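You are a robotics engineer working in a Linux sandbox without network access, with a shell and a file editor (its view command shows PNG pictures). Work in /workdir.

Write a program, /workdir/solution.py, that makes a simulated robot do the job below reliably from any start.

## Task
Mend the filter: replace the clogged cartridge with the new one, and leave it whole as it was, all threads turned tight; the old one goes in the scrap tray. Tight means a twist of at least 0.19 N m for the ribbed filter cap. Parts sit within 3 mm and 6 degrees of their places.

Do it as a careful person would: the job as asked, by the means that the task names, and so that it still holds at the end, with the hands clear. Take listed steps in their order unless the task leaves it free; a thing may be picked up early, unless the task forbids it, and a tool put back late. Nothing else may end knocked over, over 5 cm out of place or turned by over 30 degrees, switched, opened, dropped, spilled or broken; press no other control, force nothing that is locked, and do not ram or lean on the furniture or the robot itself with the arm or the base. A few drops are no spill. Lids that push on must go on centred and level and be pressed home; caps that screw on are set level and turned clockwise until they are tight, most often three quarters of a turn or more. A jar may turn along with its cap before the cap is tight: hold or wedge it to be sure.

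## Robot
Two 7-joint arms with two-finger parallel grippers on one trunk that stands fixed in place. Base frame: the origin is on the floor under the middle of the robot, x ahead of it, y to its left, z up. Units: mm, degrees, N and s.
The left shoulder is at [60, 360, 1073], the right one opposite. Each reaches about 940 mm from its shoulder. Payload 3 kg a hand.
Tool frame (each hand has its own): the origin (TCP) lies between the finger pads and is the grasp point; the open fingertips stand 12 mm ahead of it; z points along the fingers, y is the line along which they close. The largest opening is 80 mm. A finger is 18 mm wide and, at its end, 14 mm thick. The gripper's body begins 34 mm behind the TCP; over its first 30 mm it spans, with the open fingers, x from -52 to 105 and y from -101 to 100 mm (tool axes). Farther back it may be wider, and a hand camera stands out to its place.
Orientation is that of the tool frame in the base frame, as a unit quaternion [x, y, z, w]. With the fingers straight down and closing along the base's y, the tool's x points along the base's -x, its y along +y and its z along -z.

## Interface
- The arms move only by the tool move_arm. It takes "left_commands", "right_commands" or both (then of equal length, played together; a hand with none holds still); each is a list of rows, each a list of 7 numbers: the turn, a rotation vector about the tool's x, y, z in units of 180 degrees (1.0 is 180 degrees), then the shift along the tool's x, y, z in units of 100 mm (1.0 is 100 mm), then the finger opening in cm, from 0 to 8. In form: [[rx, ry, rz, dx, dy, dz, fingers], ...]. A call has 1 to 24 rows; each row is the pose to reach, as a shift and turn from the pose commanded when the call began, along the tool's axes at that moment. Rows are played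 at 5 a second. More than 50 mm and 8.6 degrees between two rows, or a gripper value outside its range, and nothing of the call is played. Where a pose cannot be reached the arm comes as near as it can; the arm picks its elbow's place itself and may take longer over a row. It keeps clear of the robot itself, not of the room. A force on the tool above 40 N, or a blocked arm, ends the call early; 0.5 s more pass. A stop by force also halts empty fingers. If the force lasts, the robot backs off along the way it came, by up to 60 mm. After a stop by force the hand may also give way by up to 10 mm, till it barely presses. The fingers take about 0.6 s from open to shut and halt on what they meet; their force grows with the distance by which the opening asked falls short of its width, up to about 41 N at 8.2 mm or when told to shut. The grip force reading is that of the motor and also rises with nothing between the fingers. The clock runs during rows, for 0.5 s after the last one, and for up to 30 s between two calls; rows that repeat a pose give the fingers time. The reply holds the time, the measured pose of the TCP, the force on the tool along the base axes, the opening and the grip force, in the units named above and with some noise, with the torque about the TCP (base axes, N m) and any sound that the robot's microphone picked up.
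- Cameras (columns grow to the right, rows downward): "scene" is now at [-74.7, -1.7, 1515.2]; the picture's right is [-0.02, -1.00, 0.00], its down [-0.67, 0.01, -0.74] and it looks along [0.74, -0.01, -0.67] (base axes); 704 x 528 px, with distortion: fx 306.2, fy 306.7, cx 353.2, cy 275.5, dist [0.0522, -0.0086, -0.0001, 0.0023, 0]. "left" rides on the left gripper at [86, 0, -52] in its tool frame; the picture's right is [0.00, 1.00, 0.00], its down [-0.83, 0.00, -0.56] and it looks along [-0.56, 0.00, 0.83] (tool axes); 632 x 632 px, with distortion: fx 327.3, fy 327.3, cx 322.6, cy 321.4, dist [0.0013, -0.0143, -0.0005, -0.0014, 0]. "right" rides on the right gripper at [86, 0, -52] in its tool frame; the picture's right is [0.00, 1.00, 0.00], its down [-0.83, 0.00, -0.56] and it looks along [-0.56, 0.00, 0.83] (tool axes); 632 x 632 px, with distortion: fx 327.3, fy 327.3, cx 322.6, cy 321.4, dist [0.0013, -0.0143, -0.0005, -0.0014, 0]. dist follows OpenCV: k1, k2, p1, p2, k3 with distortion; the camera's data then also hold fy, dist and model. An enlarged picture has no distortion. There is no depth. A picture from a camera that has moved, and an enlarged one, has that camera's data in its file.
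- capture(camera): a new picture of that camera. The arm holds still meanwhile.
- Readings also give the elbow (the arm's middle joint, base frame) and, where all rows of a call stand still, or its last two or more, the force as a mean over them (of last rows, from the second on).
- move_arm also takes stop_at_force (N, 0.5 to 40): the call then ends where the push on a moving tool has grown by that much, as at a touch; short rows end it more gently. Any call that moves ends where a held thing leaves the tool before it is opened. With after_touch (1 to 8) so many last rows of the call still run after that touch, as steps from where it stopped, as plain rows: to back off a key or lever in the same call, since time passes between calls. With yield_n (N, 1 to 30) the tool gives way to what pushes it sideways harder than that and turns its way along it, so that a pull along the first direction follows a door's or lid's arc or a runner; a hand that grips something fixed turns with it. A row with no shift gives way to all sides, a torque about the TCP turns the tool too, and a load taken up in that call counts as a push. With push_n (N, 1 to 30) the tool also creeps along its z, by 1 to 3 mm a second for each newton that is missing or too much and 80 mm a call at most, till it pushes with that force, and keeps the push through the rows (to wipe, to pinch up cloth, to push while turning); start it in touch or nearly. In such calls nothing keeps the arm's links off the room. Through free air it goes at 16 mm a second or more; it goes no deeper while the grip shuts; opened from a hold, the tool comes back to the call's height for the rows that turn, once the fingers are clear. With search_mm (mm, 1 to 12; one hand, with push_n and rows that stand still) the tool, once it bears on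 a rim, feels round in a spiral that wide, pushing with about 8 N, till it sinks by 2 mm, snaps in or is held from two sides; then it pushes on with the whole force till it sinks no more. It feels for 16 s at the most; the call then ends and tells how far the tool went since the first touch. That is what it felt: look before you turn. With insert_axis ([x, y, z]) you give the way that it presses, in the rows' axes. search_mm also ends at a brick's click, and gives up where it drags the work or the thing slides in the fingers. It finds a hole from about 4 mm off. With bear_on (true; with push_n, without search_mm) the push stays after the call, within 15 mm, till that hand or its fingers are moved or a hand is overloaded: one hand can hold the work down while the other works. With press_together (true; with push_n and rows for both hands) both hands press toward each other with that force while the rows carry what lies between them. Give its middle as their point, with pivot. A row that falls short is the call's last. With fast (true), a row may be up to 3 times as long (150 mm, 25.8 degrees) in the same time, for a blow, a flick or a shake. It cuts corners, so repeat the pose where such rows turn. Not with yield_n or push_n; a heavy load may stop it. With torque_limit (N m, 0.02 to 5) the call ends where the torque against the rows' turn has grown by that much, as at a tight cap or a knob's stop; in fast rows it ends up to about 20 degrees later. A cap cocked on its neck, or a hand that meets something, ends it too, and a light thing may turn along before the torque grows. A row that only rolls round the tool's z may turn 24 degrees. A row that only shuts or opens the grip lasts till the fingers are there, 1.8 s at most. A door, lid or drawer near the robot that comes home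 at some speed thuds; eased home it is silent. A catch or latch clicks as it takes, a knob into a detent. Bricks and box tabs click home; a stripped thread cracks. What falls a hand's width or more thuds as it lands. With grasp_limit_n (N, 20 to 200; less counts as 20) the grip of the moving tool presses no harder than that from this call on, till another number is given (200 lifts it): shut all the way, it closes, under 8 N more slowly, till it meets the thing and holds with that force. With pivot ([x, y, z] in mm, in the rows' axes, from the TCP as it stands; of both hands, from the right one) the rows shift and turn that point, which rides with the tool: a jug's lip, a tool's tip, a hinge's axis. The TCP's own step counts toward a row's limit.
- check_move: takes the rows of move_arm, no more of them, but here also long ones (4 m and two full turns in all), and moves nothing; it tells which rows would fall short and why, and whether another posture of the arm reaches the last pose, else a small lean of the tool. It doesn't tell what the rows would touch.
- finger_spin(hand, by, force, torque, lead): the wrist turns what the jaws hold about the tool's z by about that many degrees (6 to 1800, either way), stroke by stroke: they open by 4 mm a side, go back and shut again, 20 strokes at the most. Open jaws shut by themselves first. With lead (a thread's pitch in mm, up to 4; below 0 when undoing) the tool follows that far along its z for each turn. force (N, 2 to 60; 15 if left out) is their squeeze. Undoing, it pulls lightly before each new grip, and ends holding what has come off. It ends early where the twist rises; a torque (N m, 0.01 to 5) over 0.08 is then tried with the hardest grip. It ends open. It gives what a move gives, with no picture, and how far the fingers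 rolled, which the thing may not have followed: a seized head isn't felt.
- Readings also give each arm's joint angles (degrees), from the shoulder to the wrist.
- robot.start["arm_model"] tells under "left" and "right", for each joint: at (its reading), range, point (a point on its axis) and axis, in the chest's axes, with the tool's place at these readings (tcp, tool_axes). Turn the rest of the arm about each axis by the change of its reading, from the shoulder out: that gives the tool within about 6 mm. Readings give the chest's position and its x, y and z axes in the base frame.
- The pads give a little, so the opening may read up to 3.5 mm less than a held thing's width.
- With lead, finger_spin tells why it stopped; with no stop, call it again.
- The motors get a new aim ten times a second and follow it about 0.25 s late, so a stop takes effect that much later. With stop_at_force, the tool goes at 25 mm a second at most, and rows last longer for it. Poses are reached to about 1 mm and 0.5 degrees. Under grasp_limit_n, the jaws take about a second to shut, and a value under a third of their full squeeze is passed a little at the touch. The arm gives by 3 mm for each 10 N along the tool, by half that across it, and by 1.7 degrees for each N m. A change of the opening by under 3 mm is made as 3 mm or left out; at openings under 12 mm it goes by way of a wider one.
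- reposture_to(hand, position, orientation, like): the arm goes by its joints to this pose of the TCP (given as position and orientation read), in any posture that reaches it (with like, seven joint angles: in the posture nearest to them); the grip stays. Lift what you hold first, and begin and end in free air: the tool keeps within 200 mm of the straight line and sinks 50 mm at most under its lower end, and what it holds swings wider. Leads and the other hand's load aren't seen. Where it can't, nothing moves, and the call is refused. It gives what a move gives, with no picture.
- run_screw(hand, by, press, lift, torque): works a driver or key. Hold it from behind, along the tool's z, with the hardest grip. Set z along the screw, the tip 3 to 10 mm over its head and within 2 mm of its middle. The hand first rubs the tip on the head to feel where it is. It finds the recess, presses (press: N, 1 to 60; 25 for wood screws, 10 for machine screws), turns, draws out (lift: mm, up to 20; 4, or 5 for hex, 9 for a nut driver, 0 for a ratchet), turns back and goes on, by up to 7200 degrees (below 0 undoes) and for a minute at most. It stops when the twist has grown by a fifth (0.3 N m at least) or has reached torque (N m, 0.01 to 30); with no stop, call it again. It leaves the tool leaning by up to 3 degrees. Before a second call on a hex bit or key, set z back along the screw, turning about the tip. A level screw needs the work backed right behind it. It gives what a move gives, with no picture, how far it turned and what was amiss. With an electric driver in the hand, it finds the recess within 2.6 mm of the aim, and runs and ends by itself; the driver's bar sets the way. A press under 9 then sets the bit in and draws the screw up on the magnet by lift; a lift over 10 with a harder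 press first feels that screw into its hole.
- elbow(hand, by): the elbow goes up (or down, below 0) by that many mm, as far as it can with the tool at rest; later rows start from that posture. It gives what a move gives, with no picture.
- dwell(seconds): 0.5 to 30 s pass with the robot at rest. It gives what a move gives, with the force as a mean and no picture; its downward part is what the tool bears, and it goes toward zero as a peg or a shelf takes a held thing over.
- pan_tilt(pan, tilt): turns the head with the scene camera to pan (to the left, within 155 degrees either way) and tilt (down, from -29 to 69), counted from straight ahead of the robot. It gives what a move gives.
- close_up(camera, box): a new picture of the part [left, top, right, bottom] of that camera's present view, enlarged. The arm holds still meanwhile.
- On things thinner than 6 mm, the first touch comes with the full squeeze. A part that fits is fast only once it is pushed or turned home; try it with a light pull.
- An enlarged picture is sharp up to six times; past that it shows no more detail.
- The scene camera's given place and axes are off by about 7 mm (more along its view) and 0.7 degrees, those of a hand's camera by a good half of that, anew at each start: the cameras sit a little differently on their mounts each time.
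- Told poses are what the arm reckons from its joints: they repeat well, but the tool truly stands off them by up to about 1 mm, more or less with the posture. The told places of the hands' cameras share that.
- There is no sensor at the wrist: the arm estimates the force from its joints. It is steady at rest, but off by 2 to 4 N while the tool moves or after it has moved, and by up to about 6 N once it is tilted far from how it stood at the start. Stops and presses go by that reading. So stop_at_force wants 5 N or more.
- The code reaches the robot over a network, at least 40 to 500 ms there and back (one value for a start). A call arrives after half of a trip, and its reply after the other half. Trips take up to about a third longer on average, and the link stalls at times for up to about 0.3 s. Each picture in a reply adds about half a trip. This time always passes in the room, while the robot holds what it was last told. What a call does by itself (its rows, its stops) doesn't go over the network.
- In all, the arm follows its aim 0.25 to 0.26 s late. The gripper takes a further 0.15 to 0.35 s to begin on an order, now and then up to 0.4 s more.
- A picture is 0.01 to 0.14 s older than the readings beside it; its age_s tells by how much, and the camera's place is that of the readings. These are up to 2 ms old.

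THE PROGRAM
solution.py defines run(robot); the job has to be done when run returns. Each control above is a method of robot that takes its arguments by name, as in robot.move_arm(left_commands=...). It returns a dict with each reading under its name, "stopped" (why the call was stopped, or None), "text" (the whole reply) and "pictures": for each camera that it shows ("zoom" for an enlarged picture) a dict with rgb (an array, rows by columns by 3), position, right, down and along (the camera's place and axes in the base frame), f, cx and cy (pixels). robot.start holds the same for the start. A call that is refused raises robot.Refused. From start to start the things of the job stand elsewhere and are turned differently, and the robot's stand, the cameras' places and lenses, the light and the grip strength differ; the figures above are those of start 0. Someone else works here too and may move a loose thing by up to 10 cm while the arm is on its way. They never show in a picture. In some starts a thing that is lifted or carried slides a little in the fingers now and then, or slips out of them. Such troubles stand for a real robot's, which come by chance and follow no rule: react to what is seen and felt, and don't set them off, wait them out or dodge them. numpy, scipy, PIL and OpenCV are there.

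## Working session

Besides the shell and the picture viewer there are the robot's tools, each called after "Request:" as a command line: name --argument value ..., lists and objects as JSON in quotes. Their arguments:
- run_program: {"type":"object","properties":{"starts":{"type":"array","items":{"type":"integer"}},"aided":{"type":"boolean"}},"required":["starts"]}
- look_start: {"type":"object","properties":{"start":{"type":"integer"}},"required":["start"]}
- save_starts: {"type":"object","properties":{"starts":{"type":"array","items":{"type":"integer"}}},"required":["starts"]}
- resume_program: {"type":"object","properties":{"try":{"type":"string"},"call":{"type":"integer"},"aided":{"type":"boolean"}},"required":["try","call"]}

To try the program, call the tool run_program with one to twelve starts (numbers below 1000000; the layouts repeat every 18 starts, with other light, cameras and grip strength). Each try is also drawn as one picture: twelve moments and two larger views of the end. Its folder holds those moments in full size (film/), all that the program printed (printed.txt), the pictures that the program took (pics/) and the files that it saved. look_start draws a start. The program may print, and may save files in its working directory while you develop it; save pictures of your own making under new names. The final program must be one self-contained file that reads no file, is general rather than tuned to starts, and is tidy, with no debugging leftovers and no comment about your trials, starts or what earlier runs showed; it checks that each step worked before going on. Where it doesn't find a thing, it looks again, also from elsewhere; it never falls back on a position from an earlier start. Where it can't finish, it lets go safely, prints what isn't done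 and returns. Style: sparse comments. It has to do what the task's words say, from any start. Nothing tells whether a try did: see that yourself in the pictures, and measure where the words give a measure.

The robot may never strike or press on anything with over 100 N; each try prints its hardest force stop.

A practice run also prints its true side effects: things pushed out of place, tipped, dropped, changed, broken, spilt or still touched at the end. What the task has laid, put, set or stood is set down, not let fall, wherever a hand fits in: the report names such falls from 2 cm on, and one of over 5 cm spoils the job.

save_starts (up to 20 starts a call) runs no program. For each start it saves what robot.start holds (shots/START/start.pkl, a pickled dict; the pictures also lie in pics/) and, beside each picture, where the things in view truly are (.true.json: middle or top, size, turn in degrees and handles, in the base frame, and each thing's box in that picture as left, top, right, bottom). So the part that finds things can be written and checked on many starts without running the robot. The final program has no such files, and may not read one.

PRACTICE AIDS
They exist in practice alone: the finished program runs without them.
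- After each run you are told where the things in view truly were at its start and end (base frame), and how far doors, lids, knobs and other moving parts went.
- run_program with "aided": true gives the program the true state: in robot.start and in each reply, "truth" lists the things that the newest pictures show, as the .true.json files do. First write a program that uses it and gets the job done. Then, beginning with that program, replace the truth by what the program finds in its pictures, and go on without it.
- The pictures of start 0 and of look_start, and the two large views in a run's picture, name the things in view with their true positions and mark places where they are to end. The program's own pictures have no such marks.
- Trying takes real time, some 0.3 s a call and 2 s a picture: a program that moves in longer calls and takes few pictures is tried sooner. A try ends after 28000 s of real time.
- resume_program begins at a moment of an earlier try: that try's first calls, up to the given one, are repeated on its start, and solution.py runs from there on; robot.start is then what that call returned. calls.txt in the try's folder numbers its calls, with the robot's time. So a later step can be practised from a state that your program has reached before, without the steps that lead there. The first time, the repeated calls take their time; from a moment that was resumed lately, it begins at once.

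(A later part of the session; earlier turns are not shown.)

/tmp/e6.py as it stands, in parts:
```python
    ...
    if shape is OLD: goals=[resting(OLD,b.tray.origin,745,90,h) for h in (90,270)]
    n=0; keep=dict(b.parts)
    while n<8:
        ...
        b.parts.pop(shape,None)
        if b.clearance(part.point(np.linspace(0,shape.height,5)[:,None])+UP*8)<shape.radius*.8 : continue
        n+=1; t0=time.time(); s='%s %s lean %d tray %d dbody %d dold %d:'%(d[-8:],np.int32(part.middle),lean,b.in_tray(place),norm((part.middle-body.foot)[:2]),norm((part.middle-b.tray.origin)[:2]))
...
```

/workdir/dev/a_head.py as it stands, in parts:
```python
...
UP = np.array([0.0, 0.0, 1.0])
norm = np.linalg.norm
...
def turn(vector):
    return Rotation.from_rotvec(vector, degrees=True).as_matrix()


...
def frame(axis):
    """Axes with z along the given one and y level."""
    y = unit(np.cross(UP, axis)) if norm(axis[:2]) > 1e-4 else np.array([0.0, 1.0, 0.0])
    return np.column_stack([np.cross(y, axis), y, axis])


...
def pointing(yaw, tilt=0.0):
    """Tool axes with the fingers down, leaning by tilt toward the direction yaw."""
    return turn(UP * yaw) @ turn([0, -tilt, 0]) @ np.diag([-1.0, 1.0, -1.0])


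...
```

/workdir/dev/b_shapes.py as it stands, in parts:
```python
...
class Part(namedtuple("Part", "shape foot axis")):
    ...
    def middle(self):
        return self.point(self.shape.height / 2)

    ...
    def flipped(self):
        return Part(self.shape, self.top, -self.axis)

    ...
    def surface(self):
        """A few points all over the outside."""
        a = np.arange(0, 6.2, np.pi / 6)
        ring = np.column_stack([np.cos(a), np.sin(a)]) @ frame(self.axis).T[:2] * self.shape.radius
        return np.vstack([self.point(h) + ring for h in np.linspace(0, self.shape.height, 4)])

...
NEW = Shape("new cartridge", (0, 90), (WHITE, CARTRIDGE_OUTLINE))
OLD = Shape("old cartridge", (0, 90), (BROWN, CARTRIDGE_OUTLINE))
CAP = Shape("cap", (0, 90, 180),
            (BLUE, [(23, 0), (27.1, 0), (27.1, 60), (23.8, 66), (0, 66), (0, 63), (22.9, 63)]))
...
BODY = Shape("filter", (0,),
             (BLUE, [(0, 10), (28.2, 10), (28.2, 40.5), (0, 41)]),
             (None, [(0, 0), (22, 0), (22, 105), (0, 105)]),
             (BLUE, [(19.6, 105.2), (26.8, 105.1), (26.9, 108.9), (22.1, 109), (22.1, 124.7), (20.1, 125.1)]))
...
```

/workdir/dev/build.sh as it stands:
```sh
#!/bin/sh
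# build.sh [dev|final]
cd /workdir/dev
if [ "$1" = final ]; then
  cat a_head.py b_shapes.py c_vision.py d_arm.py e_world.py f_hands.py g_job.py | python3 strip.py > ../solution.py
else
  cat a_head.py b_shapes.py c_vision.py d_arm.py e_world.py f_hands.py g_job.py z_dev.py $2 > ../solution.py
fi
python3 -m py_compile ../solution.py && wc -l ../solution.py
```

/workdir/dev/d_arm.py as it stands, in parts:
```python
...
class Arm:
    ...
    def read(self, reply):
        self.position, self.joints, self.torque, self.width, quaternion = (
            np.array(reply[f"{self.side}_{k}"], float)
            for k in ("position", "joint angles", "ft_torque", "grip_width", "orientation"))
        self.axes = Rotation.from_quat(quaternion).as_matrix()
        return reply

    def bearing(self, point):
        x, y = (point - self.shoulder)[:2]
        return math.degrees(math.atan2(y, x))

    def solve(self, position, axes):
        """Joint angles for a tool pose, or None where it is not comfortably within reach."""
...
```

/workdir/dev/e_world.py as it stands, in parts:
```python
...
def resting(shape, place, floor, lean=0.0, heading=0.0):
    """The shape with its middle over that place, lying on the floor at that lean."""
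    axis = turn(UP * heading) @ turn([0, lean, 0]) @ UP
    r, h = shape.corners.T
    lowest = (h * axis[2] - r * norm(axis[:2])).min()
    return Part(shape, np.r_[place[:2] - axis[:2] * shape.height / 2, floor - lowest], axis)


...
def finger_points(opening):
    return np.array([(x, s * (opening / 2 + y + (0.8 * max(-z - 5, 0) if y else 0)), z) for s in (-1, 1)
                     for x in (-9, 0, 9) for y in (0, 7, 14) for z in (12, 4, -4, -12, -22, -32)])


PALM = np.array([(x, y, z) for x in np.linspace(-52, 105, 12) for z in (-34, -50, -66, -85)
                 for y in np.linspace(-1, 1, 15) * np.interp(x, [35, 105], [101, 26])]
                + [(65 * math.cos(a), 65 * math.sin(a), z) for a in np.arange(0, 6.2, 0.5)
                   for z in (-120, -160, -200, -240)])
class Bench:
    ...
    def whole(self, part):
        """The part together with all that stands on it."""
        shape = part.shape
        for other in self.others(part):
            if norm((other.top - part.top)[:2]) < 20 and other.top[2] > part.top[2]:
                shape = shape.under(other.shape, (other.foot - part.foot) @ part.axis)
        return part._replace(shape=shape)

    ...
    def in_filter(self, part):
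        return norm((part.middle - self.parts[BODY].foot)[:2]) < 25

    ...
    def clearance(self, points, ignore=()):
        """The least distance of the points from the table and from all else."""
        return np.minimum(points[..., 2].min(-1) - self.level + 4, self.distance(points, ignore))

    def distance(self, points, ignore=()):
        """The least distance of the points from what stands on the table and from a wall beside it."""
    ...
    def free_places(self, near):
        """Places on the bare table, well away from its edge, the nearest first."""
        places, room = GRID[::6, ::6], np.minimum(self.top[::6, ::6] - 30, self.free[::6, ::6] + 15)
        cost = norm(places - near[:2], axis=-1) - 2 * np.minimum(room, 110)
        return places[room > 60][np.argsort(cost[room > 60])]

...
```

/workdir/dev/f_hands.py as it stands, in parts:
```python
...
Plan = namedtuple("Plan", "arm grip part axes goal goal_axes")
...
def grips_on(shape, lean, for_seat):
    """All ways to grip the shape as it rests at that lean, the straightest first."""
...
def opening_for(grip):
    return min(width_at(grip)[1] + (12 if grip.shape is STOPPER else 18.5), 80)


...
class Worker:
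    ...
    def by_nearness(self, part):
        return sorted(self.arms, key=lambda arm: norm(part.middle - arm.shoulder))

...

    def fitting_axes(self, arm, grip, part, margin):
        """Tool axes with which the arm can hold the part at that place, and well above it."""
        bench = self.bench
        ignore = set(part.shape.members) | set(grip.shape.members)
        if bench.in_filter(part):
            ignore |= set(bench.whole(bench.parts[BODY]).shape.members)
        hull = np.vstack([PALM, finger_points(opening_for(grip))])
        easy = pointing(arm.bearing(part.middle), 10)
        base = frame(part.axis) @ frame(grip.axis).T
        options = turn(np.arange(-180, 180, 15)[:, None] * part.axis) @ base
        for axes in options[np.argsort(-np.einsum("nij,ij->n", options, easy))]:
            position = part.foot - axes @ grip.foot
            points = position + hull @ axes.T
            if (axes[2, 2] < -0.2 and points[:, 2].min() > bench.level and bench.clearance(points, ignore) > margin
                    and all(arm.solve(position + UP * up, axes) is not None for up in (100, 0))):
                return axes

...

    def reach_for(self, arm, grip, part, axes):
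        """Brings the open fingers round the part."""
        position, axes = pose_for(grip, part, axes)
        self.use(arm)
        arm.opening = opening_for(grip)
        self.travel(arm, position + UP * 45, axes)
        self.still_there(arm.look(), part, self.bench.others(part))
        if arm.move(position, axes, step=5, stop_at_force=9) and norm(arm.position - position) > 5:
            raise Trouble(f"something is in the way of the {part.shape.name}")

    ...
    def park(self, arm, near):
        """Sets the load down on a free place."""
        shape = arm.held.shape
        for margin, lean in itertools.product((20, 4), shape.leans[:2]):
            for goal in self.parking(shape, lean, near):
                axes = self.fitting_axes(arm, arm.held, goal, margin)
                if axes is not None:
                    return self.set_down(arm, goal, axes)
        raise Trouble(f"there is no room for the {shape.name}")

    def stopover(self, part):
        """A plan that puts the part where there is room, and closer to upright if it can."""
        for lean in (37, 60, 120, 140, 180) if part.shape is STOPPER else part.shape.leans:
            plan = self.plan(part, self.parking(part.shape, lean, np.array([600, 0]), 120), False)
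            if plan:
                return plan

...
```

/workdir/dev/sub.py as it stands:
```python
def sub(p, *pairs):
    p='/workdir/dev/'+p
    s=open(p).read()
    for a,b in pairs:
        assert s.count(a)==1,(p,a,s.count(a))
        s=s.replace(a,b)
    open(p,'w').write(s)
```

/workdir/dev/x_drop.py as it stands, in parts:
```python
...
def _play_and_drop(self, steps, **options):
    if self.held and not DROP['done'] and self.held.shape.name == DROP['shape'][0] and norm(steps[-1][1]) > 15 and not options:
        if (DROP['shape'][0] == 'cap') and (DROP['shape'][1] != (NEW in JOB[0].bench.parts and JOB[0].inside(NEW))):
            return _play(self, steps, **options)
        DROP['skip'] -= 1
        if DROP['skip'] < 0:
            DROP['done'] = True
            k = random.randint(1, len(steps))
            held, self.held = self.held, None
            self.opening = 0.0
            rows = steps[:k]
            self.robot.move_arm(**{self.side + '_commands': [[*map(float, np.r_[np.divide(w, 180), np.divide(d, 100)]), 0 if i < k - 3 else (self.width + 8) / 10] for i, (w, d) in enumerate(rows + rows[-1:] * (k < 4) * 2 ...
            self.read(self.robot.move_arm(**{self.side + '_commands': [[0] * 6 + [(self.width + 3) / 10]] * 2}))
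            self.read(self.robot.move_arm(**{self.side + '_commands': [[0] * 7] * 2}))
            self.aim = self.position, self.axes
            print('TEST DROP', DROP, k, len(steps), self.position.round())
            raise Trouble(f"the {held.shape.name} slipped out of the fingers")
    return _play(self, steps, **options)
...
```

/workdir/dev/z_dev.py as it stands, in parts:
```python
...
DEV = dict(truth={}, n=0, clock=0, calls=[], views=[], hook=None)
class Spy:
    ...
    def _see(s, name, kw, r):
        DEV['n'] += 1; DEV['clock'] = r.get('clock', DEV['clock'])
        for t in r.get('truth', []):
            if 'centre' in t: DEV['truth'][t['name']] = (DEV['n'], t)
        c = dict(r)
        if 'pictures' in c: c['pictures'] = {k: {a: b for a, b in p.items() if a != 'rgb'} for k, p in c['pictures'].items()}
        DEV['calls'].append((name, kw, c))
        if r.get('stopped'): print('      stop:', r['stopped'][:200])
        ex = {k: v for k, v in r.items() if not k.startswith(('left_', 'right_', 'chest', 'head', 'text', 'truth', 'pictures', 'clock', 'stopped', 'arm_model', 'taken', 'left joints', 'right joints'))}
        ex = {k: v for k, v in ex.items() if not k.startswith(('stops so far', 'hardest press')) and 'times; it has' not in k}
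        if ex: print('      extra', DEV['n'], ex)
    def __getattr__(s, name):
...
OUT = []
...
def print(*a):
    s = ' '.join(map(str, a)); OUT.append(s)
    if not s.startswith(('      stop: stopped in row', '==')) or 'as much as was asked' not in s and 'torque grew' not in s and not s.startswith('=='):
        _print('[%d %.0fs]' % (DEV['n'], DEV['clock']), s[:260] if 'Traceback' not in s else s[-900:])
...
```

View /tmp/m.png

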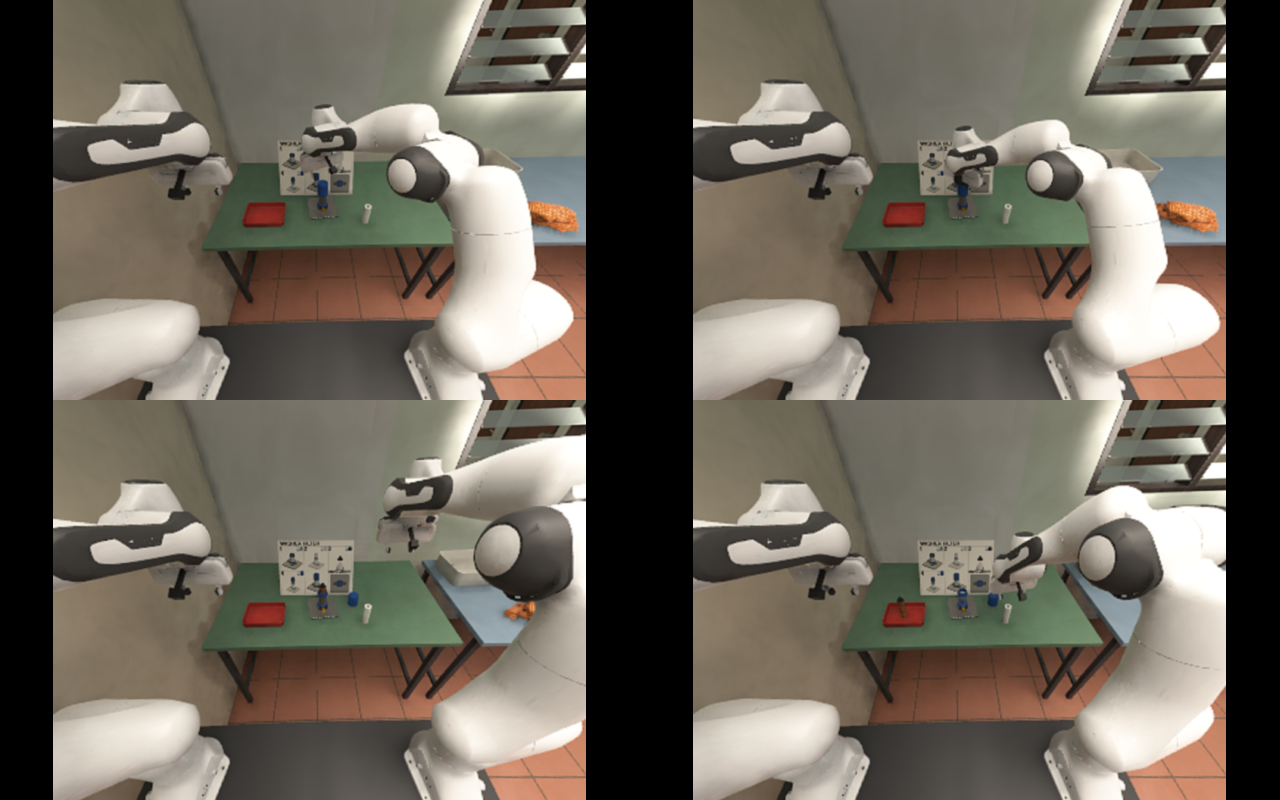

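```bash
cd /workdir; python3 - <<'E'
exec(open('dev/sub.py').read())
s=open('dev/f_hands.py').read()
a=s.index("    def fitting_axes("); b=s.index("    def reach_for")
s=s[:a]+'''    def stances(self, grip, part):
        """The hand's outline, and the tool axes with which it holds the part there from above, clear of the table."""
        hull = np.vstack([PALM, finger_points(opening_for(grip))]) - grip.foot
        options = turn(np.arange(-180, 180, 15)[:, None] * part.axis) @ frame(part.axis) @ frame(grip.axis).T
        lowest = part.foot[2] + (options[:, 2] @ hull.T).min(1)
        return hull, options[(options[:, 2, 2] < -0.2) & (lowest > self.bench.level)]

    def fitting_axes(self, arm, grip, part, margin):
        """Tool axes with which the arm can hold the part at that place, and well above it."""
        bench = self.bench
        ignore = set(part.shape.members) | set(grip.shape.members)
        if bench.in_filter(part):
            ignore |= set(bench.whole(bench.parts[BODY]).shape.members)
        hull, options = self.stances(grip, part)
        easy = pointing(arm.bearing(part.middle), 10)
        for axes in options[np.argsort(-np.einsum("nij,ij->n", options, easy))]:
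            if bench.clearance(part.foot + hull @ axes.T, ignore) > margin and all(
                    arm.solve(part.foot - axes @ grip.foot + UP * up, axes) is not None for up in (0, 100)):
                return axes

    def plan(self, part, goals, for_seat):
        """An arm and a grip that take the part from where it is to one of the goals, which all lean alike."""
        shape = next(iter(part.shape.members))
        parts = [part, part.flipped()] if shape in (NEW, OLD) and part.lean > 45 else [part]
        grips = [grip for grip in grips_on(shape, part.lean, for_seat) if goals and len(self.stances(grip, goals[0])[1])]
        for margin, grip, arm, part in itertools.product((12, 3), grips, self.by_nearness(part), parts):
            axes = self.fitting_axes(arm, grip, part, margin)
            for goal in goals if axes is not None else ():
                goal_axes = self.fitting_axes(arm, grip, goal, margin)
                if goal_axes is not None:
                    return Plan(arm, grip, part, axes, goal, goal_axes)

    def parking(self, shape, lean, near, room):
        """The shape at that lean on free places of the table, the roomy ones first."""
        bench, places = self.bench, []
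        for least, place in itertools.product((room, 50), bench.free_places(near)[:250]):
            if len(places) < 12 and all(norm(place - other) > 55 for other in places) and bench.distance(
                    resting(CAP, place, bench.level + 10).surface(), shape.members) > least:
                places.append(place)
        headings = np.random.permutation(8) * 45 if lean % 180 else [0]
        return [resting(shape, place, bench.level, lean, heading) for place in places for heading in headings]

'''+s[b:]
open('dev/f_hands.py','w').write(s)
sub('f_hands.py',("for goal in self.parking(shape, lean, near):","for goal in self.parking(shape, lean, near, 60):"),
("self.parking(part.shape, lean, np.array([600, 0]), 120)","self.parking(part.shape, lean, (part.middle + (600, 0, 0)) / 2, 100)"))
E
sed -i 's/^    n=0; keep/    n=0; keep/' /tmp/e6.py
timeout 580 python3 /tmp/e6.py s 0 | grep -v ": DIRECT"  > /tmp/o1 & timeout 580 python3 /tmp/e6.py c 1 > /tmp/o2; wait; cat /tmp/o1 /tmp/o2
```

```text
start100 [645 400 758] lean 180 tray 1 dbody 385 dold 49: move old cartridge via 140 (skew 0 l slant 180 tilts 0 40) NONE 16s
start100 [707 200 754] lean 120 tray 0 dbody 177 dold 164: via 59 (skew 0 l slant 104 tilts 15 45) DIRECT right slant 0 tilt 37 0s
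start100 [809 123 754] lean 120 tray 0 dbody 121 dold 273: via 119 (skew -49 l slant 119 tilts 0 0) via 59 (skew 0 r slant 100 tilts 19 39) DIRECT right slant 9 tilt 27 1s
start100 [681 241 754] lean 120 tray 0 dbody 223 dold 120: move old cartridge NONE 2s
start102 [672  40 754] lean 120 tray 0 dbody 206 dold 181: via 59 (skew 0 r slant 100 tilts 19 39) DIRECT right slant 0 tilt 37 0s
start102 [612  94 755] lean 37 tray 0 dbody 270 dold 121: via 37 (skew -69 r slant 37 tilts 0 0) DIRECT right slant 0 tilt 37 1s
start102 [655 176 759] lean 37 tray 1 dbody 343 dold 50: move old cartridge DIRECT left slant 20 tilt 21 1s
start102 [ 886 -246  755] lean 37 tray 0 dbody 213 dold 531: NONE 1s
start102 [762 -78 754] lean 120 tray 0 dbody 113 dold 325: NONE 1s
start104 [796  13 754] lean 120 tray 0 dbody 146 dold 323: NONE 1s
start104 [659 168 754] lean 120 tray 0 dbody 116 dold 144: via 140 (skew 10 l slant 119 tilts 0 19) via 59 (skew 0 l slant 100 tilts 19 40) NONE 3s
start104 [703 256 758] lean 120 tray 1 dbody 210 dold 63: move old cartridge NONE 3s
start104 [623 284 758] lean 120 tray 1 dbody 234 dold 56: move old cartridge via 140 (skew -50 l slant 119 tilts 12 39) via 59 (skew 0 l slant 100 tilts 19 39) DIRECT left slant 50 tilt 13 4s
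start104 [793 386 754] lean 120 tray 0 dbody 362 dold 141: via 119 (skew 0 l slant 130 tilts 9 10) via 119 (skew 0 l slant 130 tilts 10 10) via 119 (skew 0 l slant 130 tilts 10 10) via 119 (skew 0 l slant 130 tilts 10 10) via 119 (skew 0 l slant 130 tilts 10 10) 2s
8_start7 [ 594 -105  754] lean 120 tray 0 dbody 109 dold 420: move cap via 119 (skew -49 r slant 119 tilts 0 0) via 59 (skew 0 r slant 100 tilts 19 39) DIRECT right slant 0 tilt 37 2s
8_start7 [633 157 754] lean 120 tray 0 dbody 175 dold 167: via 119 (skew 0 l slant 100 tilts 19 19) via 59 (skew 0 l slant 100 tilts 19 40) DIRECT left slant 0 tilt 37 0s
8_start7 [498 124 754] lean 120 tray 0 dbody 140 dold 205: via 119 (skew 0 l slant 119 tilts 0 0) via 59 (skew 0 l slant 100 tilts 19 40) DIRECT left slant 0 tilt 37 1s
start100 [510 273 768] lean 90 tray 0 dbody 336 dold 189: DIRECT left slant 39 tilt 49 0s
start100 [812 329 768] lean 90 tray 0 dbody 312 dold 139: via 89 (skew 0 l slant 89 tilts 0 0) DIRECT right slant 39 tilt 49 0s
start100 [612 184 768] lean 90 tray 0 dbody 201 dold 189: DIRECT left slant 59 tilt 29 0s
start100 [765 139 768] lean 90 tray 0 dbody 116 dold 239: NONE 0s
start100 [593 215 768] lean 90 tray 0 dbody 238 dold 169: DIRECT left slant 50 tilt 39 0s
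start100 [686 149 768] lean 90 tray 0 dbody 133 dold 213: DIRECT left slant 70 tilt 19 0s
start100 [694 193 768] lean 90 tray 0 dbody 172 dold 170: DIRECT left slant 70 tilt 19 0s
start100 [683 214 768] lean 90 tray 0 dbody 195 dold 148: move old cartridge NONE 1s
start102 [746 -13 768] lean 90 tray 0 dbody 161 dold 260: DIRECT left slant 39 tilt 49 0s
start102 [590 -38 768] lean 90 tray 0 dbody 160 dold 255: DIRECT right slant 70 tilt 19 0s
start102 [610  23 768] lean 90 tray 0 dbody 204 dold 191: DIRECT left slant 70 tilt 19 0s
start102 [ 697 -336  768] lean 90 tray 0 dbody 172 dold 556: DIRECT right slant 39 tilt 49 0s
start102 [ 650 -277  768] lean 90 tray 0 dbody 118 dold 493: DIRECT right slant 39 tilt 49 0s
start102 [664 -42 768] lean 90 tray 0 dbody 124 dold 261: via 89 (skew 0 l slant 100 tilts 10 9) DIRECT right slant 39 tilt 49 0s
start102 [764 -73 768] lean 90 tray 0 dbody 118 dold 321: via 89 (skew 0 r slant 100 tilts 17 17) DIRECT right slant 50 tilt 39 0s
start102 [ 776 -318  768] lean 90 tray 0 dbody 176 dold 555: via 89 (skew 0 r slant 89 tilts 0 0) DIRECT right slant 70 tilt 19 0s
start104 [752 148 768] lean 90 tray 0 dbody 137 dold 182: via 89 (skew 0 l slant 80 tilts 9 17) via 89 (skew 0 l slant 80 tilts 17 17) via 89 (skew 0 l slant 80 tilts 17 17) via 89 (skew 0 l slant 80 tilts 17 17) via 89 (skew 0 l slant 80 tilts 17 17) 1s
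start104 [798 162 768] lean 90 tray 0 dbody 181 dold 195: via 89 (skew 0 l slant 89 tilts 0 0) DIRECT right slant 39 tilt 49 0s
start104 [795  47 768] lean 90 tray 0 dbody 140 dold 291: NONE 0s
start104 [674 -90 768] lean 90 tray 0 dbody 144 dold 403: DIRECT right slant 39 tilt 49 0s
start104 [692 166 768] lean 90 tray 0 dbody 120 dold 147: move old cartridge NONE 1s
start104 [529  90 768] lean 90 tray 0 dbody 131 dold 264: DIRECT left slant 39 tilt 49 0s
start104 [444 -29 768] lean 90 tray 0 dbody 225 dold 411: DIRECT right slant 39 tilt 49 0s
start104 [549 141 768] lean 90 tray 0 dbody 138 dold 211: via 89 (skew 0 l slant 100 tilts 9 10) DIRECT right slant 39 tilt 49 0s
8_start7 [ 543 -131  768] lean 90 tray 0 dbody 131 dold 447: via 89 (skew 0 r slant 100 tilts 9 9) DIRECT right slant 50 tilt 39 0s
8_start7 [451   4 768] lean 90 tray 0 dbody 108 dold 333: via 89 (skew 0 r slant 100 tilts 9 17) DIRECT right slant 39 tilt 49 0s
8_start7 [615 129 768] lean 90 tray 0 dbody 141 dold 189: DIRECT right slant 70 tilt 19 0s
8_start7 [636  56 768] lean 90 tray 0 dbody 95 dold 265: NONE 0s
8_start7 [538 130 768] lean 90 tray 0 dbody 132 dold 188: via 89 (skew 0 r slant 100 tilts 9 9) DIRECT right slant 39 tilt 49 0s
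8_start7 [551 127 768] lean 90 tray 0 dbody 128 dold 189: via 89 (skew 0 l slant 100 tilts 10 17) DIRECT left slant 70 tilt 19 0s
8_start7 [503 117 768] lean 90 tray 0 dbody 131 dold 210: DIRECT left slant 39 tilt 49 0s
8_start7 [ 540 -119  768] lean 90 tray 0 dbody 119 dold 435: via 89 (skew 0 r slant 100 tilts 17 9) DIRECT right slant 39 tilt 49 0s
```

```bash
cd /workdir; python3 - <<'E'
exec(open('dev/sub.py').read())
sub('f_hands.py',("(part.middle + (600, 0, 0)) / 2, 100)","np.array([520, part.middle[1] / 2]), 100)"))
E
sed -i 's/if b.clearance(part.point/if b.distance(part.point/' /tmp/e6.py
timeout 580 python3 /tmp/e6.py s 2 | grep -v ": DIRECT"  > /tmp/o1 & timeout 580 python3 /tmp/e6.py c 3 | grep -v ": DIRECT" > /tmp/o2; wait; cat /tmp/o1 /tmp/o2 | sed 's/skew 0 //g; s/slant //g; s/tilts* //g' 
```

```text
start100 [674 314 759] lean 37 tray 1 dbody 295 dold 47: move old cartridge DIRECT left 29 6 1s
start100 [759 216 754] lean 180 tray 0 dbody 191 dold 167: via 119 (l 140 40 20) via 59 (r 100 19 39) DIRECT right 9 27 0s
start100 [714 156 754] lean 120 tray 0 dbody 133 dold 208: via 119 (l 119 0 0) via 59 (r 100 19 40) DIRECT right 0 37 1s
start100 [669 160 754] lean 120 tray 0 dbody 150 dold 202: via 119 (l 100 19 19) via 59 (r 100 19 39) DIRECT right 29 10 1s
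start100 [593 161 754] lean 180 tray 0 dbody 198 dold 217: via 119 (l 140 39 19) via 59 (r 100 19 39) DIRECT right 29 10 0s
start100 [658 149 754] lean 120 tray 0 dbody 146 dold 213: via 119 (l 119 0 0) via 59 (r 100 19 39) DIRECT right 9 27 1s
start102 [594 148 759] lean 37 tray 1 dbody 327 dold 71: move old cartridge NONE 3s
start102 [ 793 -137  754] lean 120 tray 0 dbody 108 dold 391: NONE 1s
start102 [ 653 -262  755] lean 37 tray 0 dbody 103 dold 478: move cap DIRECT right 20 31 1s
start102 [753 -81 754] lean 180 tray 0 dbody 105 dold 324: NONE 9s
start102 [663 -26 754] lean 120 tray 0 dbody 140 dold 244: via 59 (l 100 19 39) DIRECT left 29 10 0s
start104 [553 357 754] lean 120 tray 0 dbody 321 dold 126: via 119 (l 109 9 9) via 59 (l 100 19 40) DIRECT right 0 37 1s
start104 [774 375 755] lean 37 tray 0 dbody 345 dold 120: via 59 (skew 29 l 37 0 25) DIRECT left 20 17 1s
start104 [637 321 758] lean 180 tray 1 dbody 269 dold 35: move old cartridge via 140 (l 180 0 40) via 59 (r 100 19 39) DIRECT right 0 37 15s
start104 [776 300 755] lean 37 tray 0 dbody 276 dold 104: move old cartridge NONE 3s
start104 [692 174 754] lean 180 tray 0 dbody 128 dold 139: via 140 (l 180 0 40) via 59 (r 100 19 40) DIRECT right 0 37 2s
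start104 [682 271 758] lean 120 tray 1 dbody 221 dold 42: move old cartridge via 119 (l 109 9 9) via 59 (l 100 19 40) DIRECT right 0 37 2s
start104 [655 339 759] lean 37 tray 1 dbody 287 dold 32: move old cartridge DIRECT left 29 10 2s
8_start7 [498 479 754] lean 120 tray 0 dbody 484 dold 181: via 59 (l 104 14 45) DIRECT left 20 17 0s
8_start7 [696 236 754] lean 180 tray 0 dbody 274 dold 144: via 119 (l 140 39 20) via 119 (l 100 19 19) via 119 (l 100 19 19) via 59 (l 100 19 39) DIRECT left 20 17 1s
8_start7 [599 182 754] lean 180 tray 0 dbody 188 dold 134: via 119 (l 140 40 20) via 119 (l 100 19 19) via 59 (l 100 19 39) DIRECT left 29 10 1s
8_start7 [555 128 754] lean 120 tray 0 dbody 129 dold 187: via 119 (l 100 19 19) via 119 (l 100 19 19) via 119 (l 100 19 19) via 59 (l 100 19 39) DIRECT left 29 10 1s
start100 [595  -9 774] lean 180 tray 0 dbody 146 dold 380: via 89 (r 109 70 19) DIRECT left 59 29 0s
start100 [598 115 774] lean 180 tray 0 dbody 165 dold 259: via 89 (l 109 70 20) DIRECT right 39 49 0s
start100 [561 126 774] lean 180 tray 0 dbody 203 dold 262: via 89 (l 109 70 19) DIRECT right 39 49 0s
start100 [742 208 768] lean 90 tray 0 dbody 182 dold 167: via 89 (l 100 10 9) DIRECT right 50 39 0s
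start100 [544 349 774] lean 180 tray 0 dbody 376 dold 133: via 89 (l 109 70 20) DIRECT right 39 49 0s
start100 [ 847 -120  768] lean 90 tray 0 dbody 182 dold 512: via 89 (r 100 10 9) DIRECT right 39 49 0s
start100 [682 307 772] lean 90 tray 1 dbody 286 dold 55: move old cartridge NONE 1s
start100 [648 209 768] lean 90 tray 0 dbody 204 dold 155: via 89 (l 100 9 10) DIRECT right 39 49 0s
start102 [671 -12 774] lean 180 tray 0 dbody 153 dold 233: via 89 (r 140 40 50) DIRECT right 39 49 0s
start102 [637 357 774] lean 180 tray 0 dbody 525 dold 143: via 180 (l 150 29 29) via 89 (l 140 40 50) via 89 (l 100 9 9) via 89 (l 80 9 9) DIRECT left 50 39 1s
start102 [ 679 -265  768] lean 90 tray 0 dbody 101 dold 484: NONE 0s
start102 [605  13 774] lean 180 tray 0 dbody 197 dold 201: via 89 (l 109 70 19) DIRECT right 39 49 0s
start104 [657 164 768] lean 90 tray 0 dbody 112 dold 148: move old cartridge NONE 2s
start104 [783 251 774] lean 180 tray 0 dbody 236 dold 126: via 180 (l 159 20 20) via 89 (l 140 40 50) DIRECT right 39 49 1s
start104 [559 298 768] lean 90 tray 0 dbody 263 dold 113: move old cartridge NONE 1s
start104 [633 351 778] lean 180 tray 1 dbody 299 dold 54: via 89 (l 140 40 50) via 89 (l 130 40 40) DIRECT right 39 49 1s
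start104 [662 -77 774] lean 180 tray 0 dbody 129 dold 390: via 89 (r 109 70 19) DIRECT right 39 49 0s
start104 [582 135 768] lean 90 tray 0 dbody 110 dold 198: NONE 0s
8_start7 [704  68 774] lean 180 tray 0 dbody 160 dold 278: via 89 (l 109 70 19) DIRECT right 39 49 0s
8_start7 [ 553 -169  774] lean 180 tray 0 dbody 168 dold 485: via 89 (r 109 70 19) DIRECT right 39 49 0s
8_start7 [529 180 774] lean 180 tray 0 dbody 184 dold 141: via 89 (r 140 40 50) DIRECT right 39 49 0s
8_start7 [524 172 774] lean 180 tray 0 dbody 176 dold 151: via 89 (r 140 39 50) DIRECT right 39 49 0s
8_start7 [551 190 774] lean 180 tray 0 dbody 191 dold 126: via 89 (l 109 70 19) via 89 (l 80 10 10) via 89 (l 80 10 10) via 89 (l 80 9 10) via 89 (l 80 9 10) 1s
8_start7 [621 104 768] lean 90 tray 0 dbody 122 dold 215: via 89 (r 109 19 19) DIRECT right 39 49 0s
8_start7 [623  83 768] lean 90 tray 0 dbody 105 dold 236: NONE 0s
8_start7 [488 174 768] lean 90 tray 0 dbody 189 dold 165: NONE 0s
```

```bash
cd /workdir; cat > dev/x_cfg.py <<'E'

DROP_SHAPES = [('stopper', False), ('stopper', False), ('old cartridge', False), ('new cartridge', False), ('cap', False), ('cap', True)]
DROP_CALLS = [0, 1, 1, 1]
E
sed -i "s/print('TEST DROP', DROP, k, len(steps), self.position.round())/print('TEST DROP', DROP['shape'], self.position.round())/" dev/x_drop.py
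python3 - <<'E'
exec(open('/workdir/dev/sub.py').read())
sub('z_dev.py',("        if ex: print('      extra', DEV['n'], ex)","        if ex: print('extra', ex) if 'heard' not in ex else OUT.append('      heard %s %s' % (DEV['n'], ex))"))
E
dev/build.sh dev "x_cfg.py x_drop.py"
```

```text
1498 ../solution.py
```

Request:
run_program --starts '[106,107,108,109,110,111,112,113,114,115,116,117]' --aided true

```text
start 106: the program ran to its end; ended at 827 s after 316 calls; force stops 0; side effects: none; picture: runs/020_start106/film.png
truly, at the start (base frame, mm): washer filter body middle [790.0, -137.0, 802.0], turned -141.0 degrees; cartridge middle [633.0, -98.0, 794.0], turned -146.0 degrees; ribbed filter cap middle [790.0, -137.0, 882.0], turned -141.0 degrees; clogged cartridge middle [790.0, -137.0, 837.0], turned -141.0 degrees; scrap tray top [720.0, 210.0, 744.0], turned -90.0 degrees; scrap tray middle [720.0, 210.0, 757.0], turned -90.0 degrees
truly, at the end (base frame, mm): washer filter body middle [790.0, -137.0, 802.0], turned -141.0 degrees; cartridge middle [790.0, -137.0, 837.0], turned -155.0 degrees; cartridge stopper middle [790.0, -137.0, 896.0], turned -137.0 degrees; ribbed filter cap middle [931.0, -170.0, 767.0], turned 130.0 degrees; clogged cartridge middle [719.0, 217.0, 798.0], turned -109.0 degrees; scrap tray top [720.0, 210.0, 744.0], turned -90.0 degrees
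[167 426s] TEST DROP ('stopper', False) [719. 217. 912.]
[167 426s] Trouble: the stopper slipped out of the fingers.
[227 584s]       stop: stopped in row 6 (right hand): the held thing left the tool; the commanded pose is now the measured one
[227 584s] Trouble: the cap slipped out of the fingers.
[256 662s] Trouble: the cap cannot be gripped where it is.
[267 692s] Trouble: the cap cannot be gripped where it is.
[278 722s] Trouble: the cap cannot be gripped where it is.
[289 752s] Trouble: the cap cannot be gripped where it is.
[300 782s] Trouble: the cap cannot be gripped where it is.
[311 812s] Trouble: the cap cannot be gripped where it is.
[316 827s] Not done: put cap on, tighten, check.
[316 827s] cpu 44 clock 826.6 MB 398

start 107: the program ran to its end; ended at 667 s after 288 calls; force stops 0; side effects: none; picture: runs/020_start107/film.png
truly, at the start (base frame, mm): washer filter body middle [711.0, 54.0, 802.0], turned -82.0 degrees; cartridge middle [665.0, -172.0, 794.0], turned -38.0 degrees; ribbed filter cap middle [711.0, 54.0, 882.0], turned -82.0 degrees; clogged cartridge middle [711.0, 54.0, 837.0], turned -82.0 degrees; scrap tray top [720.0, 360.0, 744.0], turned -90.0 degrees; scrap tray middle [720.0, 360.0, 757.0], turned -90.0 degrees
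truly, at the end (base frame, mm): washer filter body middle [711.0, 54.0, 802.0], turned -82.0 degrees; cartridge middle [711.0, 54.0, 837.0], turned -22.0 degrees; ribbed filter cap middle [711.0, 54.0, 882.0], turned -132.0 degrees; clogged cartridge middle [722.0, 360.0, 798.0], turned -51.0 degrees; scrap tray top [720.0, 360.0, 744.0], turned -90.0 degrees
[105 242s] TEST DROP ('old cartridge', False) [712.  53. 939.]
[105 242s] Trouble: the old cartridge slipped out of the fingers.
[288 667s] The filter is mended.
[288 667s] cpu 21 clock 667.2 MB 398

start 108: the program ran to its end; ended at 885 s after 417 calls; force stops 0; side effects: filter cap on the floor; picture: runs/020_start108/film.png
truly, at the start (base frame, mm): washer filter body middle [741.0, -124.0, 802.0], turned -112.0 degrees; cartridge middle [674.0, -344.0, 794.0], turned -13.0 degrees; ribbed filter cap middle [741.0, -124.0, 882.0], turned -112.0 degrees; clogged cartridge middle [741.0, -124.0, 837.0], turned -112.0 degrees; scrap tray top [670.0, 260.0, 744.0], turned -90.0 degrees; scrap tray middle [670.0, 260.0, 757.0], turned -90.0 degrees
truly, at the end (base frame, mm): washer filter body middle [741.0, -125.0, 802.0], turned -111.0 degrees; cartridge middle [741.0, -124.0, 837.0], turned 9.0 degrees; cartridge stopper middle [740.0, -124.0, 896.0], turned -114.0 degrees; clogged cartridge middle [675.0, 269.0, 798.0], turned -94.0 degrees; scrap tray top [670.0, 260.0, 744.0], turned -90.0 degrees
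[83 185s] TEST DROP ('cap', False) [ 758. -185.  988.]
[83 185s] Trouble: the cap slipped out of the fingers.
[215 455s]       stop: stopped in row 4 (right hand): the held thing left the tool; the commanded pose is now the measured one
[215 455s] Trouble: the cap slipped out of the fingers.
[248 524s] Trouble: the cap is nowhere to be seen.
[281 595s] Trouble: the cap is nowhere to be seen.
[314 665s] Trouble: the cap is nowhere to be seen.
[347 736s] Trouble: the cap is nowhere to be seen.
[380 806s] Trouble: the cap is nowhere to be seen.
[413 876s] Trouble: the cap is nowhere to be seen.
[417 885s] Not done: find dropped parts, put cap on, tighten, check.
[417 885s] cpu 78 clock 884.9 MB 402

start 109: the program ran to its end; ended at 623 s after 291 calls; force stops 0; side effects: none; picture: runs/020_start109/film.png
truly, at the start (base frame, mm): washer filter body middle [578.0, -100.0, 802.0], turned -73.0 degrees; cartridge middle [604.0, -290.0, 794.0], turned -173.0 degrees; ribbed filter cap middle [578.0, -100.0, 882.0], turned -73.0 degrees; clogged cartridge middle [578.0, -100.0, 837.0], turned -73.0 degrees; scrap tray top [620.0, 260.0, 744.0], turned -90.0 degrees; scrap tray middle [620.0, 260.0, 757.0], turned -90.0 degrees; filter leaflet middle [850.0, -213.0, 873.0], turned -93.0 degrees
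truly, at the end (base frame, mm): washer filter body middle [578.0, -100.0, 802.0], turned -73.0 degrees; cartridge middle [578.0, -99.0, 837.0], turned -155.0 degrees; ribbed filter cap middle [578.0, -100.0, 882.0], turned 39.0 degrees; clogged cartridge middle [621.0, 262.0, 798.0], turned -46.0 degrees; scrap tray top [620.0, 260.0, 744.0], turned -90.0 degrees; scrap tray middle [620.0, 260.0, 757.0], turned -90.0 degrees
[81 178s] TEST DROP ('cap', False) [ 578. -100.  959.]
[81 178s] Trouble: the cap slipped out of the fingers.
[291 623s] The filter is mended.
[291 623s] cpu 22 clock 622.8 MB 397

start 110: the program ran to its end; ended at 694 s after 278 calls; force stops 0; side effects: none; picture: runs/020_start110/film.png
truly, at the start (base frame, mm): washer filter body middle [676.0, -34.0, 802.0], turned -95.0 degrees; cartridge middle [772.0, -208.0, 794.0], turned 131.0 degrees; ribbed filter cap middle [676.0, -34.0, 882.0], turned -95.0 degrees; clogged cartridge middle [676.0, -34.0, 837.0], turned -95.0 degrees; scrap tray top [720.0, 210.0, 744.0], turned -90.0 degrees
truly, at the end (base frame, mm): washer filter body middle [676.0, -34.0, 802.0], turned -95.0 degrees; cartridge middle [772.0, -208.0, 794.0], turned 131.0 degrees; cartridge stopper middle [773.0, 265.0, 757.0], turned -164.0 degrees; ribbed filter cap middle [670.0, -240.0, 773.0], turned -121.0 degrees; clogged cartridge middle [913.0, -3.0, 757.0], turned -3.0 degrees; scrap tray top [720.0, 212.0, 744.0], turned -90.0 degrees
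[112 267s] TEST DROP ('old cartridge', False) [680. -17. 996.]
[112 267s] Trouble: the old cartridge slipped out of the fingers.
[173 418s] Trouble: the old cartridge cannot be gripped where it is.
[193 470s] Trouble: the old cartridge cannot be gripped where it is.
[213 523s] Trouble: the old cartridge cannot be gripped where it is.
[233 575s] Trouble: the old cartridge cannot be gripped where it is.
[253 627s] Trouble: the old cartridge cannot be gripped where it is.
[273 680s] Trouble: the old cartridge cannot be gripped where it is.
[278 694s] Not done: scrap old, insert new, insert stopper, put cap on, tighten, check.
[278 694s] cpu 25 clock 694.0 MB 398

start 111: the program ran to its end; ended at 1011 s after 448 calls; force stops 0; side effects: filter plug on the floor; picture: runs/020_start111/film.png
truly, at the start (base frame, mm): washer filter body middle [759.0, -148.0, 802.0], turned -152.0 degrees; cartridge middle [719.0, -304.0, 794.0], turned 58.0 degrees; ribbed filter cap middle [759.0, -148.0, 882.0], turned -152.0 degrees; clogged cartridge middle [759.0, -148.0, 837.0], turned -152.0 degrees; scrap tray top [720.0, 260.0, 744.0], turned -90.0 degrees; scrap tray middle [720.0, 260.0, 757.0], turned -90.0 degrees
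truly, at the end (base frame, mm): washer filter body middle [759.0, -148.0, 802.0], turned -152.0 degrees; cartridge middle [759.0, -148.0, 837.0], turned 62.0 degrees; cartridge stopper middle [84.0, 351.0, 13.0], turned -150.0 degrees; ribbed filter cap middle [701.0, -420.0, 773.0], turned -128.0 degrees; clogged cartridge middle [730.0, 263.0, 798.0], turned -136.0 degrees; scrap tray top [720.0, 260.0, 744.0], turned -90.0 degrees
[135 283s]       stop: stopped in row 4 (right hand): the held thing left the tool; the commanded pose is now the measured one
[135 283s] Trouble: the new cartridge slipped out of the fingers.
[191 403s] TEST DROP ('stopper', False) [742. 101. 928.]
[191 403s] Trouble: the stopper slipped out of the fingers.
[234 504s] Trouble: the stopper is nowhere to be seen.
[276 604s] Trouble: the stopper is nowhere to be seen.
[318 703s] Trouble: the stopper is nowhere to be seen.
[360 803s] Trouble: the stopper is nowhere to be seen.
[402 902s] Trouble: the stopper is nowhere to be seen.
[444 1000s] Trouble: the stopper is nowhere to be seen.
[448 1011s] Not done: find dropped parts, insert stopper, put cap on, tighten, check.
[448 1011s] cpu 123 clock 1010.6 MB 398

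start 112: the program ran to its end; ended at 1595 s after 632 calls; force stops 0; side effects: filter cartridge on the floor; picture: runs/020_start112/film.png
truly, at the start (base frame, mm): washer filter body middle [751.0, 17.0, 802.0], turned -137.0 degrees; cartridge middle [592.0, -7.0, 794.0], turned -3.0 degrees; ribbed filter cap middle [751.0, 17.0, 882.0], turned -137.0 degrees; clogged cartridge middle [751.0, 17.0, 837.0], turned -137.0 degrees; scrap tray top [720.0, 310.0, 744.0], turned -90.0 degrees; scrap tray middle [720.0, 310.0, 757.0], turned -90.0 degrees
truly, at the end (base frame, mm): washer filter body middle [751.0, 17.0, 802.0], turned -137.0 degrees; cartridge middle [519.0, 334.0, 17.0], turned -72.0 degrees; cartridge stopper middle [720.0, 320.0, 857.0], turned -107.0 degrees; ribbed filter cap middle [760.0, -180.0, 773.0], turned -153.0 degrees; clogged cartridge middle [720.0, 320.0, 798.0], turned -107.0 degrees; scrap tray top [720.0, 310.0, 744.0], turned -90.0 degrees
[107 223s] TEST DROP ('old cartridge', False) [752.  16. 913.]
[107 223s] Trouble: the old cartridge slipped out of the fingers.
[162 336s]       stop: stopped in row 6 (right hand): the held thing left the tool; the commanded pose is now the measured one
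[162 336s] Trouble: the new cartridge slipped out of the fingers.
[215 477s] Trouble: the new cartridge is nowhere to be seen.
[282 656s] Trouble: the new cartridge is nowhere to be seen.
[348 831s] Trouble: the new cartridge is nowhere to be seen.
[420 1022s] Trouble: the new cartridge is nowhere to be seen.
[561 1399s] Trouble: the new cartridge is nowhere to be seen.
[628 1584s] Trouble: the new cartridge is nowhere to be seen.
[632 1595s] Not done: find dropped parts, insert new, insert stopper, put cap on, tighten, check.
[632 1595s] cpu 423 clock 1595.0 MB 398

start 113: the program ran to its end; ended at 1492 s after 708 calls; force stops 0; side effects: filter plug on the floor; picture: runs/020_start113/film.png
truly, at the start (base frame, mm): washer filter body middle [643.0, -162.0, 802.0], turned -126.0 degrees; cartridge middle [483.0, -85.0, 794.0], turned 154.0 degrees; ribbed filter cap middle [643.0, -162.0, 882.0], turned -126.0 degrees; clogged cartridge middle [643.0, -162.0, 837.0], turned -126.0 degrees; scrap tray top [570.0, 210.0, 744.0], turned -90.0 degrees; scrap tray middle [570.0, 210.0, 757.0], turned -90.0 degrees
truly, at the end (base frame, mm): washer filter body middle [643.0, -161.0, 802.0], turned -126.0 degrees; cartridge middle [643.0, -162.0, 837.0], turned 139.0 degrees; ribbed filter cap middle [639.0, -360.0, 773.0], turned -156.0 degrees; clogged cartridge middle [576.0, 221.0, 798.0], turned -77.0 degrees; scrap tray top [570.0, 210.0, 744.0], turned -90.0 degrees; scrap tray middle [570.0, 210.0, 757.0], turned -90.0 degrees
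[210 452s] TEST DROP ('stopper', False) [577. 219. 920.]
[210 452s] Trouble: the stopper slipped out of the fingers.
[277 602s] Trouble: the stopper has moved.
[347 743s] Trouble: the stopper has moved.
[417 885s] Trouble: the stopper has moved.
[487 1026s] Trouble: the stopper has moved.
[557 1166s] Trouble: the stopper has moved.
[672 1422s] Trouble: the stopper is nowhere to be seen.
[708 1492s] Not done: insert stopper, put cap on, tighten, check.
[708 1492s] cpu 96 clock 1492.1 MB 459

start 114: the program ran to its end; ended at 757 s after 316 calls; force stops 0; side effects: none; picture: runs/020_start114/film.png
truly, at the start (base frame, mm): washer filter body middle [713.0, -41.0, 802.0], turned -80.0 degrees; cartridge middle [652.0, -262.0, 794.0], turned -171.0 degrees; ribbed filter cap middle [713.0, -41.0, 882.0], turned -80.0 degrees; clogged cartridge middle [713.0, -41.0, 837.0], turned -80.0 degrees; scrap tray top [720.0, 210.0, 744.0], turned -90.0 degrees; scrap tray middle [720.0, 210.0, 757.0], turned -90.0 degrees
truly, at the end (base frame, mm): washer filter body middle [713.0, -41.0, 802.0], turned -80.0 degrees; cartridge middle [714.0, -41.0, 837.0], turned -153.0 degrees; ribbed filter cap middle [713.0, -41.0, 882.0], turned 73.0 degrees; clogged cartridge middle [720.0, 211.0, 798.0], turned -57.0 degrees; scrap tray top [720.0, 210.0, 744.0], turned -90.0 degrees
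[80 189s] TEST DROP ('cap', False) [ 771. -168.  986.]
[80 189s] Trouble: the cap slipped out of the fingers.
[190 439s]       stop: stopped in row 13 (right hand): the arm was blocked; the commanded pose is now the measured one
[190 439s] extra {'the right forearm leant on something, up to 28 N': ''}
[190 439s] Trouble: something is in the way of the cap.
[205 480s]       stop: stopped in row 12 (right hand): the arm was blocked; the commanded pose is now the measured one
[205 480s] extra {'the right forearm leant on something, up to 19 N': ''}
[205 480s] Trouble: something is in the way of the cap.
[316 757s] The filter is mended.
[316 757s] cpu 31 clock 756.9 MB 398

start 115: the program ran to its end; ended at 621 s after 286 calls; force stops 0; side effects: none; picture: runs/020_start115/film.png
truly, at the start (base frame, mm): washer filter body middle [560.0, -1.0, 802.0], turned -71.0 degrees; cartridge middle [658.0, -366.0, 794.0], turned 113.0 degrees; ribbed filter cap middle [560.0, -1.0, 882.0], turned -71.0 degrees; clogged cartridge middle [560.0, -1.0, 837.0], turned -71.0 degrees; scrap tray top [570.0, 310.0, 744.0], turned -90.0 degrees; scrap tray middle [570.0, 310.0, 757.0], turned -90.0 degrees
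truly, at the end (base frame, mm): washer filter body middle [560.0, 0.0, 802.0], turned -71.0 degrees; cartridge middle [560.0, 0.0, 837.0], turned 156.0 degrees; cartridge stopper middle [772.0, 334.0, 753.0], turned 80.0 degrees; ribbed filter cap middle [581.0, -180.0, 773.0], turned -100.0 degrees; clogged cartridge middle [570.0, 316.0, 798.0], turned -41.0 degrees; scrap tray top [570.0, 310.0, 744.0], turned -90.0 degrees; scrap tray middle [570.0, 310.0, 757.0], turned -90.0 degrees
[110 230s] Trouble: the old cartridge sits badly in the fingers.
[114 236s] Trouble: the old cartridge sits badly in the fingers.
[203 434s] Trouble: the stopper has moved.
[216 463s] Trouble: the stopper has moved.
[229 492s] Trouble: the stopper has moved.
[242 521s] Trouble: the stopper has moved.
[255 550s] Trouble: the stopper has moved.
[268 579s] Trouble: the stopper has moved.
[281 608s] Trouble: the stopper has moved.
[286 621s] Not done: insert stopper, put cap on, tighten, check.
[286 621s] cpu 29 clock 621.4 MB 398

start 116: the program ran to its end; ended at 730 s after 295 calls; force stops 0; side effects: none; picture: runs/020_start116/film.png
truly, at the start (base frame, mm): washer filter body middle [657.0, -13.0, 802.0], turned -88.0 degrees; cartridge middle [680.0, -210.0, 794.0], turned 5.0 degrees; ribbed filter cap middle [657.0, -13.0, 882.0], turned -88.0 degrees; clogged cartridge middle [657.0, -13.0, 837.0], turned -88.0 degrees; scrap tray top [620.0, 210.0, 744.0], turned -90.0 degrees; scrap tray middle [620.0, 210.0, 757.0], turned -90.0 degrees
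truly, at the end (base frame, mm): washer filter body middle [657.0, -13.0, 802.0], turned -88.0 degrees; cartridge middle [656.0, -13.0, 837.0], turned 14.0 degrees; ribbed filter cap middle [657.0, -13.0, 882.0], turned -100.0 degrees; clogged cartridge middle [619.0, 213.0, 798.0], turned -71.0 degrees; scrap tray top [620.0, 210.0, 744.0], turned -90.0 degrees; scrap tray middle [620.0, 210.0, 757.0], turned -90.0 degrees
[167 409s] TEST DROP ('stopper', False) [620. 212. 930.]
[167 409s] Trouble: the stopper slipped out of the fingers.
[295 730s] The filter is mended.
[295 730s] cpu 23 clock 729.5 MB 402

start 117: the program ran to its end; ended at 1372 s after 543 calls; force stops 0; side effects: filter cartridge on the floor; picture: runs/020_start117/film.png
truly, at the start (base frame, mm): washer filter body middle [807.0, -108.0, 802.0], turned -63.0 degrees; cartridge middle [664.0, -138.0, 794.0], turned 28.0 degrees; ribbed filter cap middle [807.0, -108.0, 882.0], turned -63.0 degrees; clogged cartridge middle [807.0, -108.0, 837.0], turned -63.0 degrees; scrap tray top [770.0, 360.0, 744.0], turned -90.0 degrees
truly, at the end (base frame, mm): washer filter body middle [807.0, -108.0, 802.0], turned -63.0 degrees; cartridge middle [544.0, 206.0, 17.0], turned -74.0 degrees; cartridge stopper middle [778.0, 372.0, 857.0], turned -31.0 degrees; ribbed filter cap middle [821.0, -300.0, 773.0], turned -82.0 degrees; clogged cartridge middle [778.0, 372.0, 798.0], turned -31.0 degrees; scrap tray top [770.0, 360.0, 744.0], turned -90.0 degrees
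[141 297s] TEST DROP ('new cartridge', False) [ 664. -139.  913.]
[141 297s] Trouble: the new cartridge slipped out of the fingers.
[209 463s] Trouble: the new cartridge is nowhere to be seen.
[260 607s] Trouble: the new cartridge is nowhere to be seen.
[323 776s] Trouble: the new cartridge is nowhere to be seen.
[374 916s] Trouble: the new cartridge is nowhere to be seen.
[429 1063s] Trouble: the new cartridge is nowhere to be seen.
[484 1211s] Trouble: the new cartridge is nowhere to be seen.
[539 1361s] Trouble: the new cartridge is nowhere to be seen.
[543 1372s] Not done: find dropped parts, insert new, insert stopper, put cap on, tighten, check.
[543 1372s] cpu 355 clock 1372.4 MB 398
```

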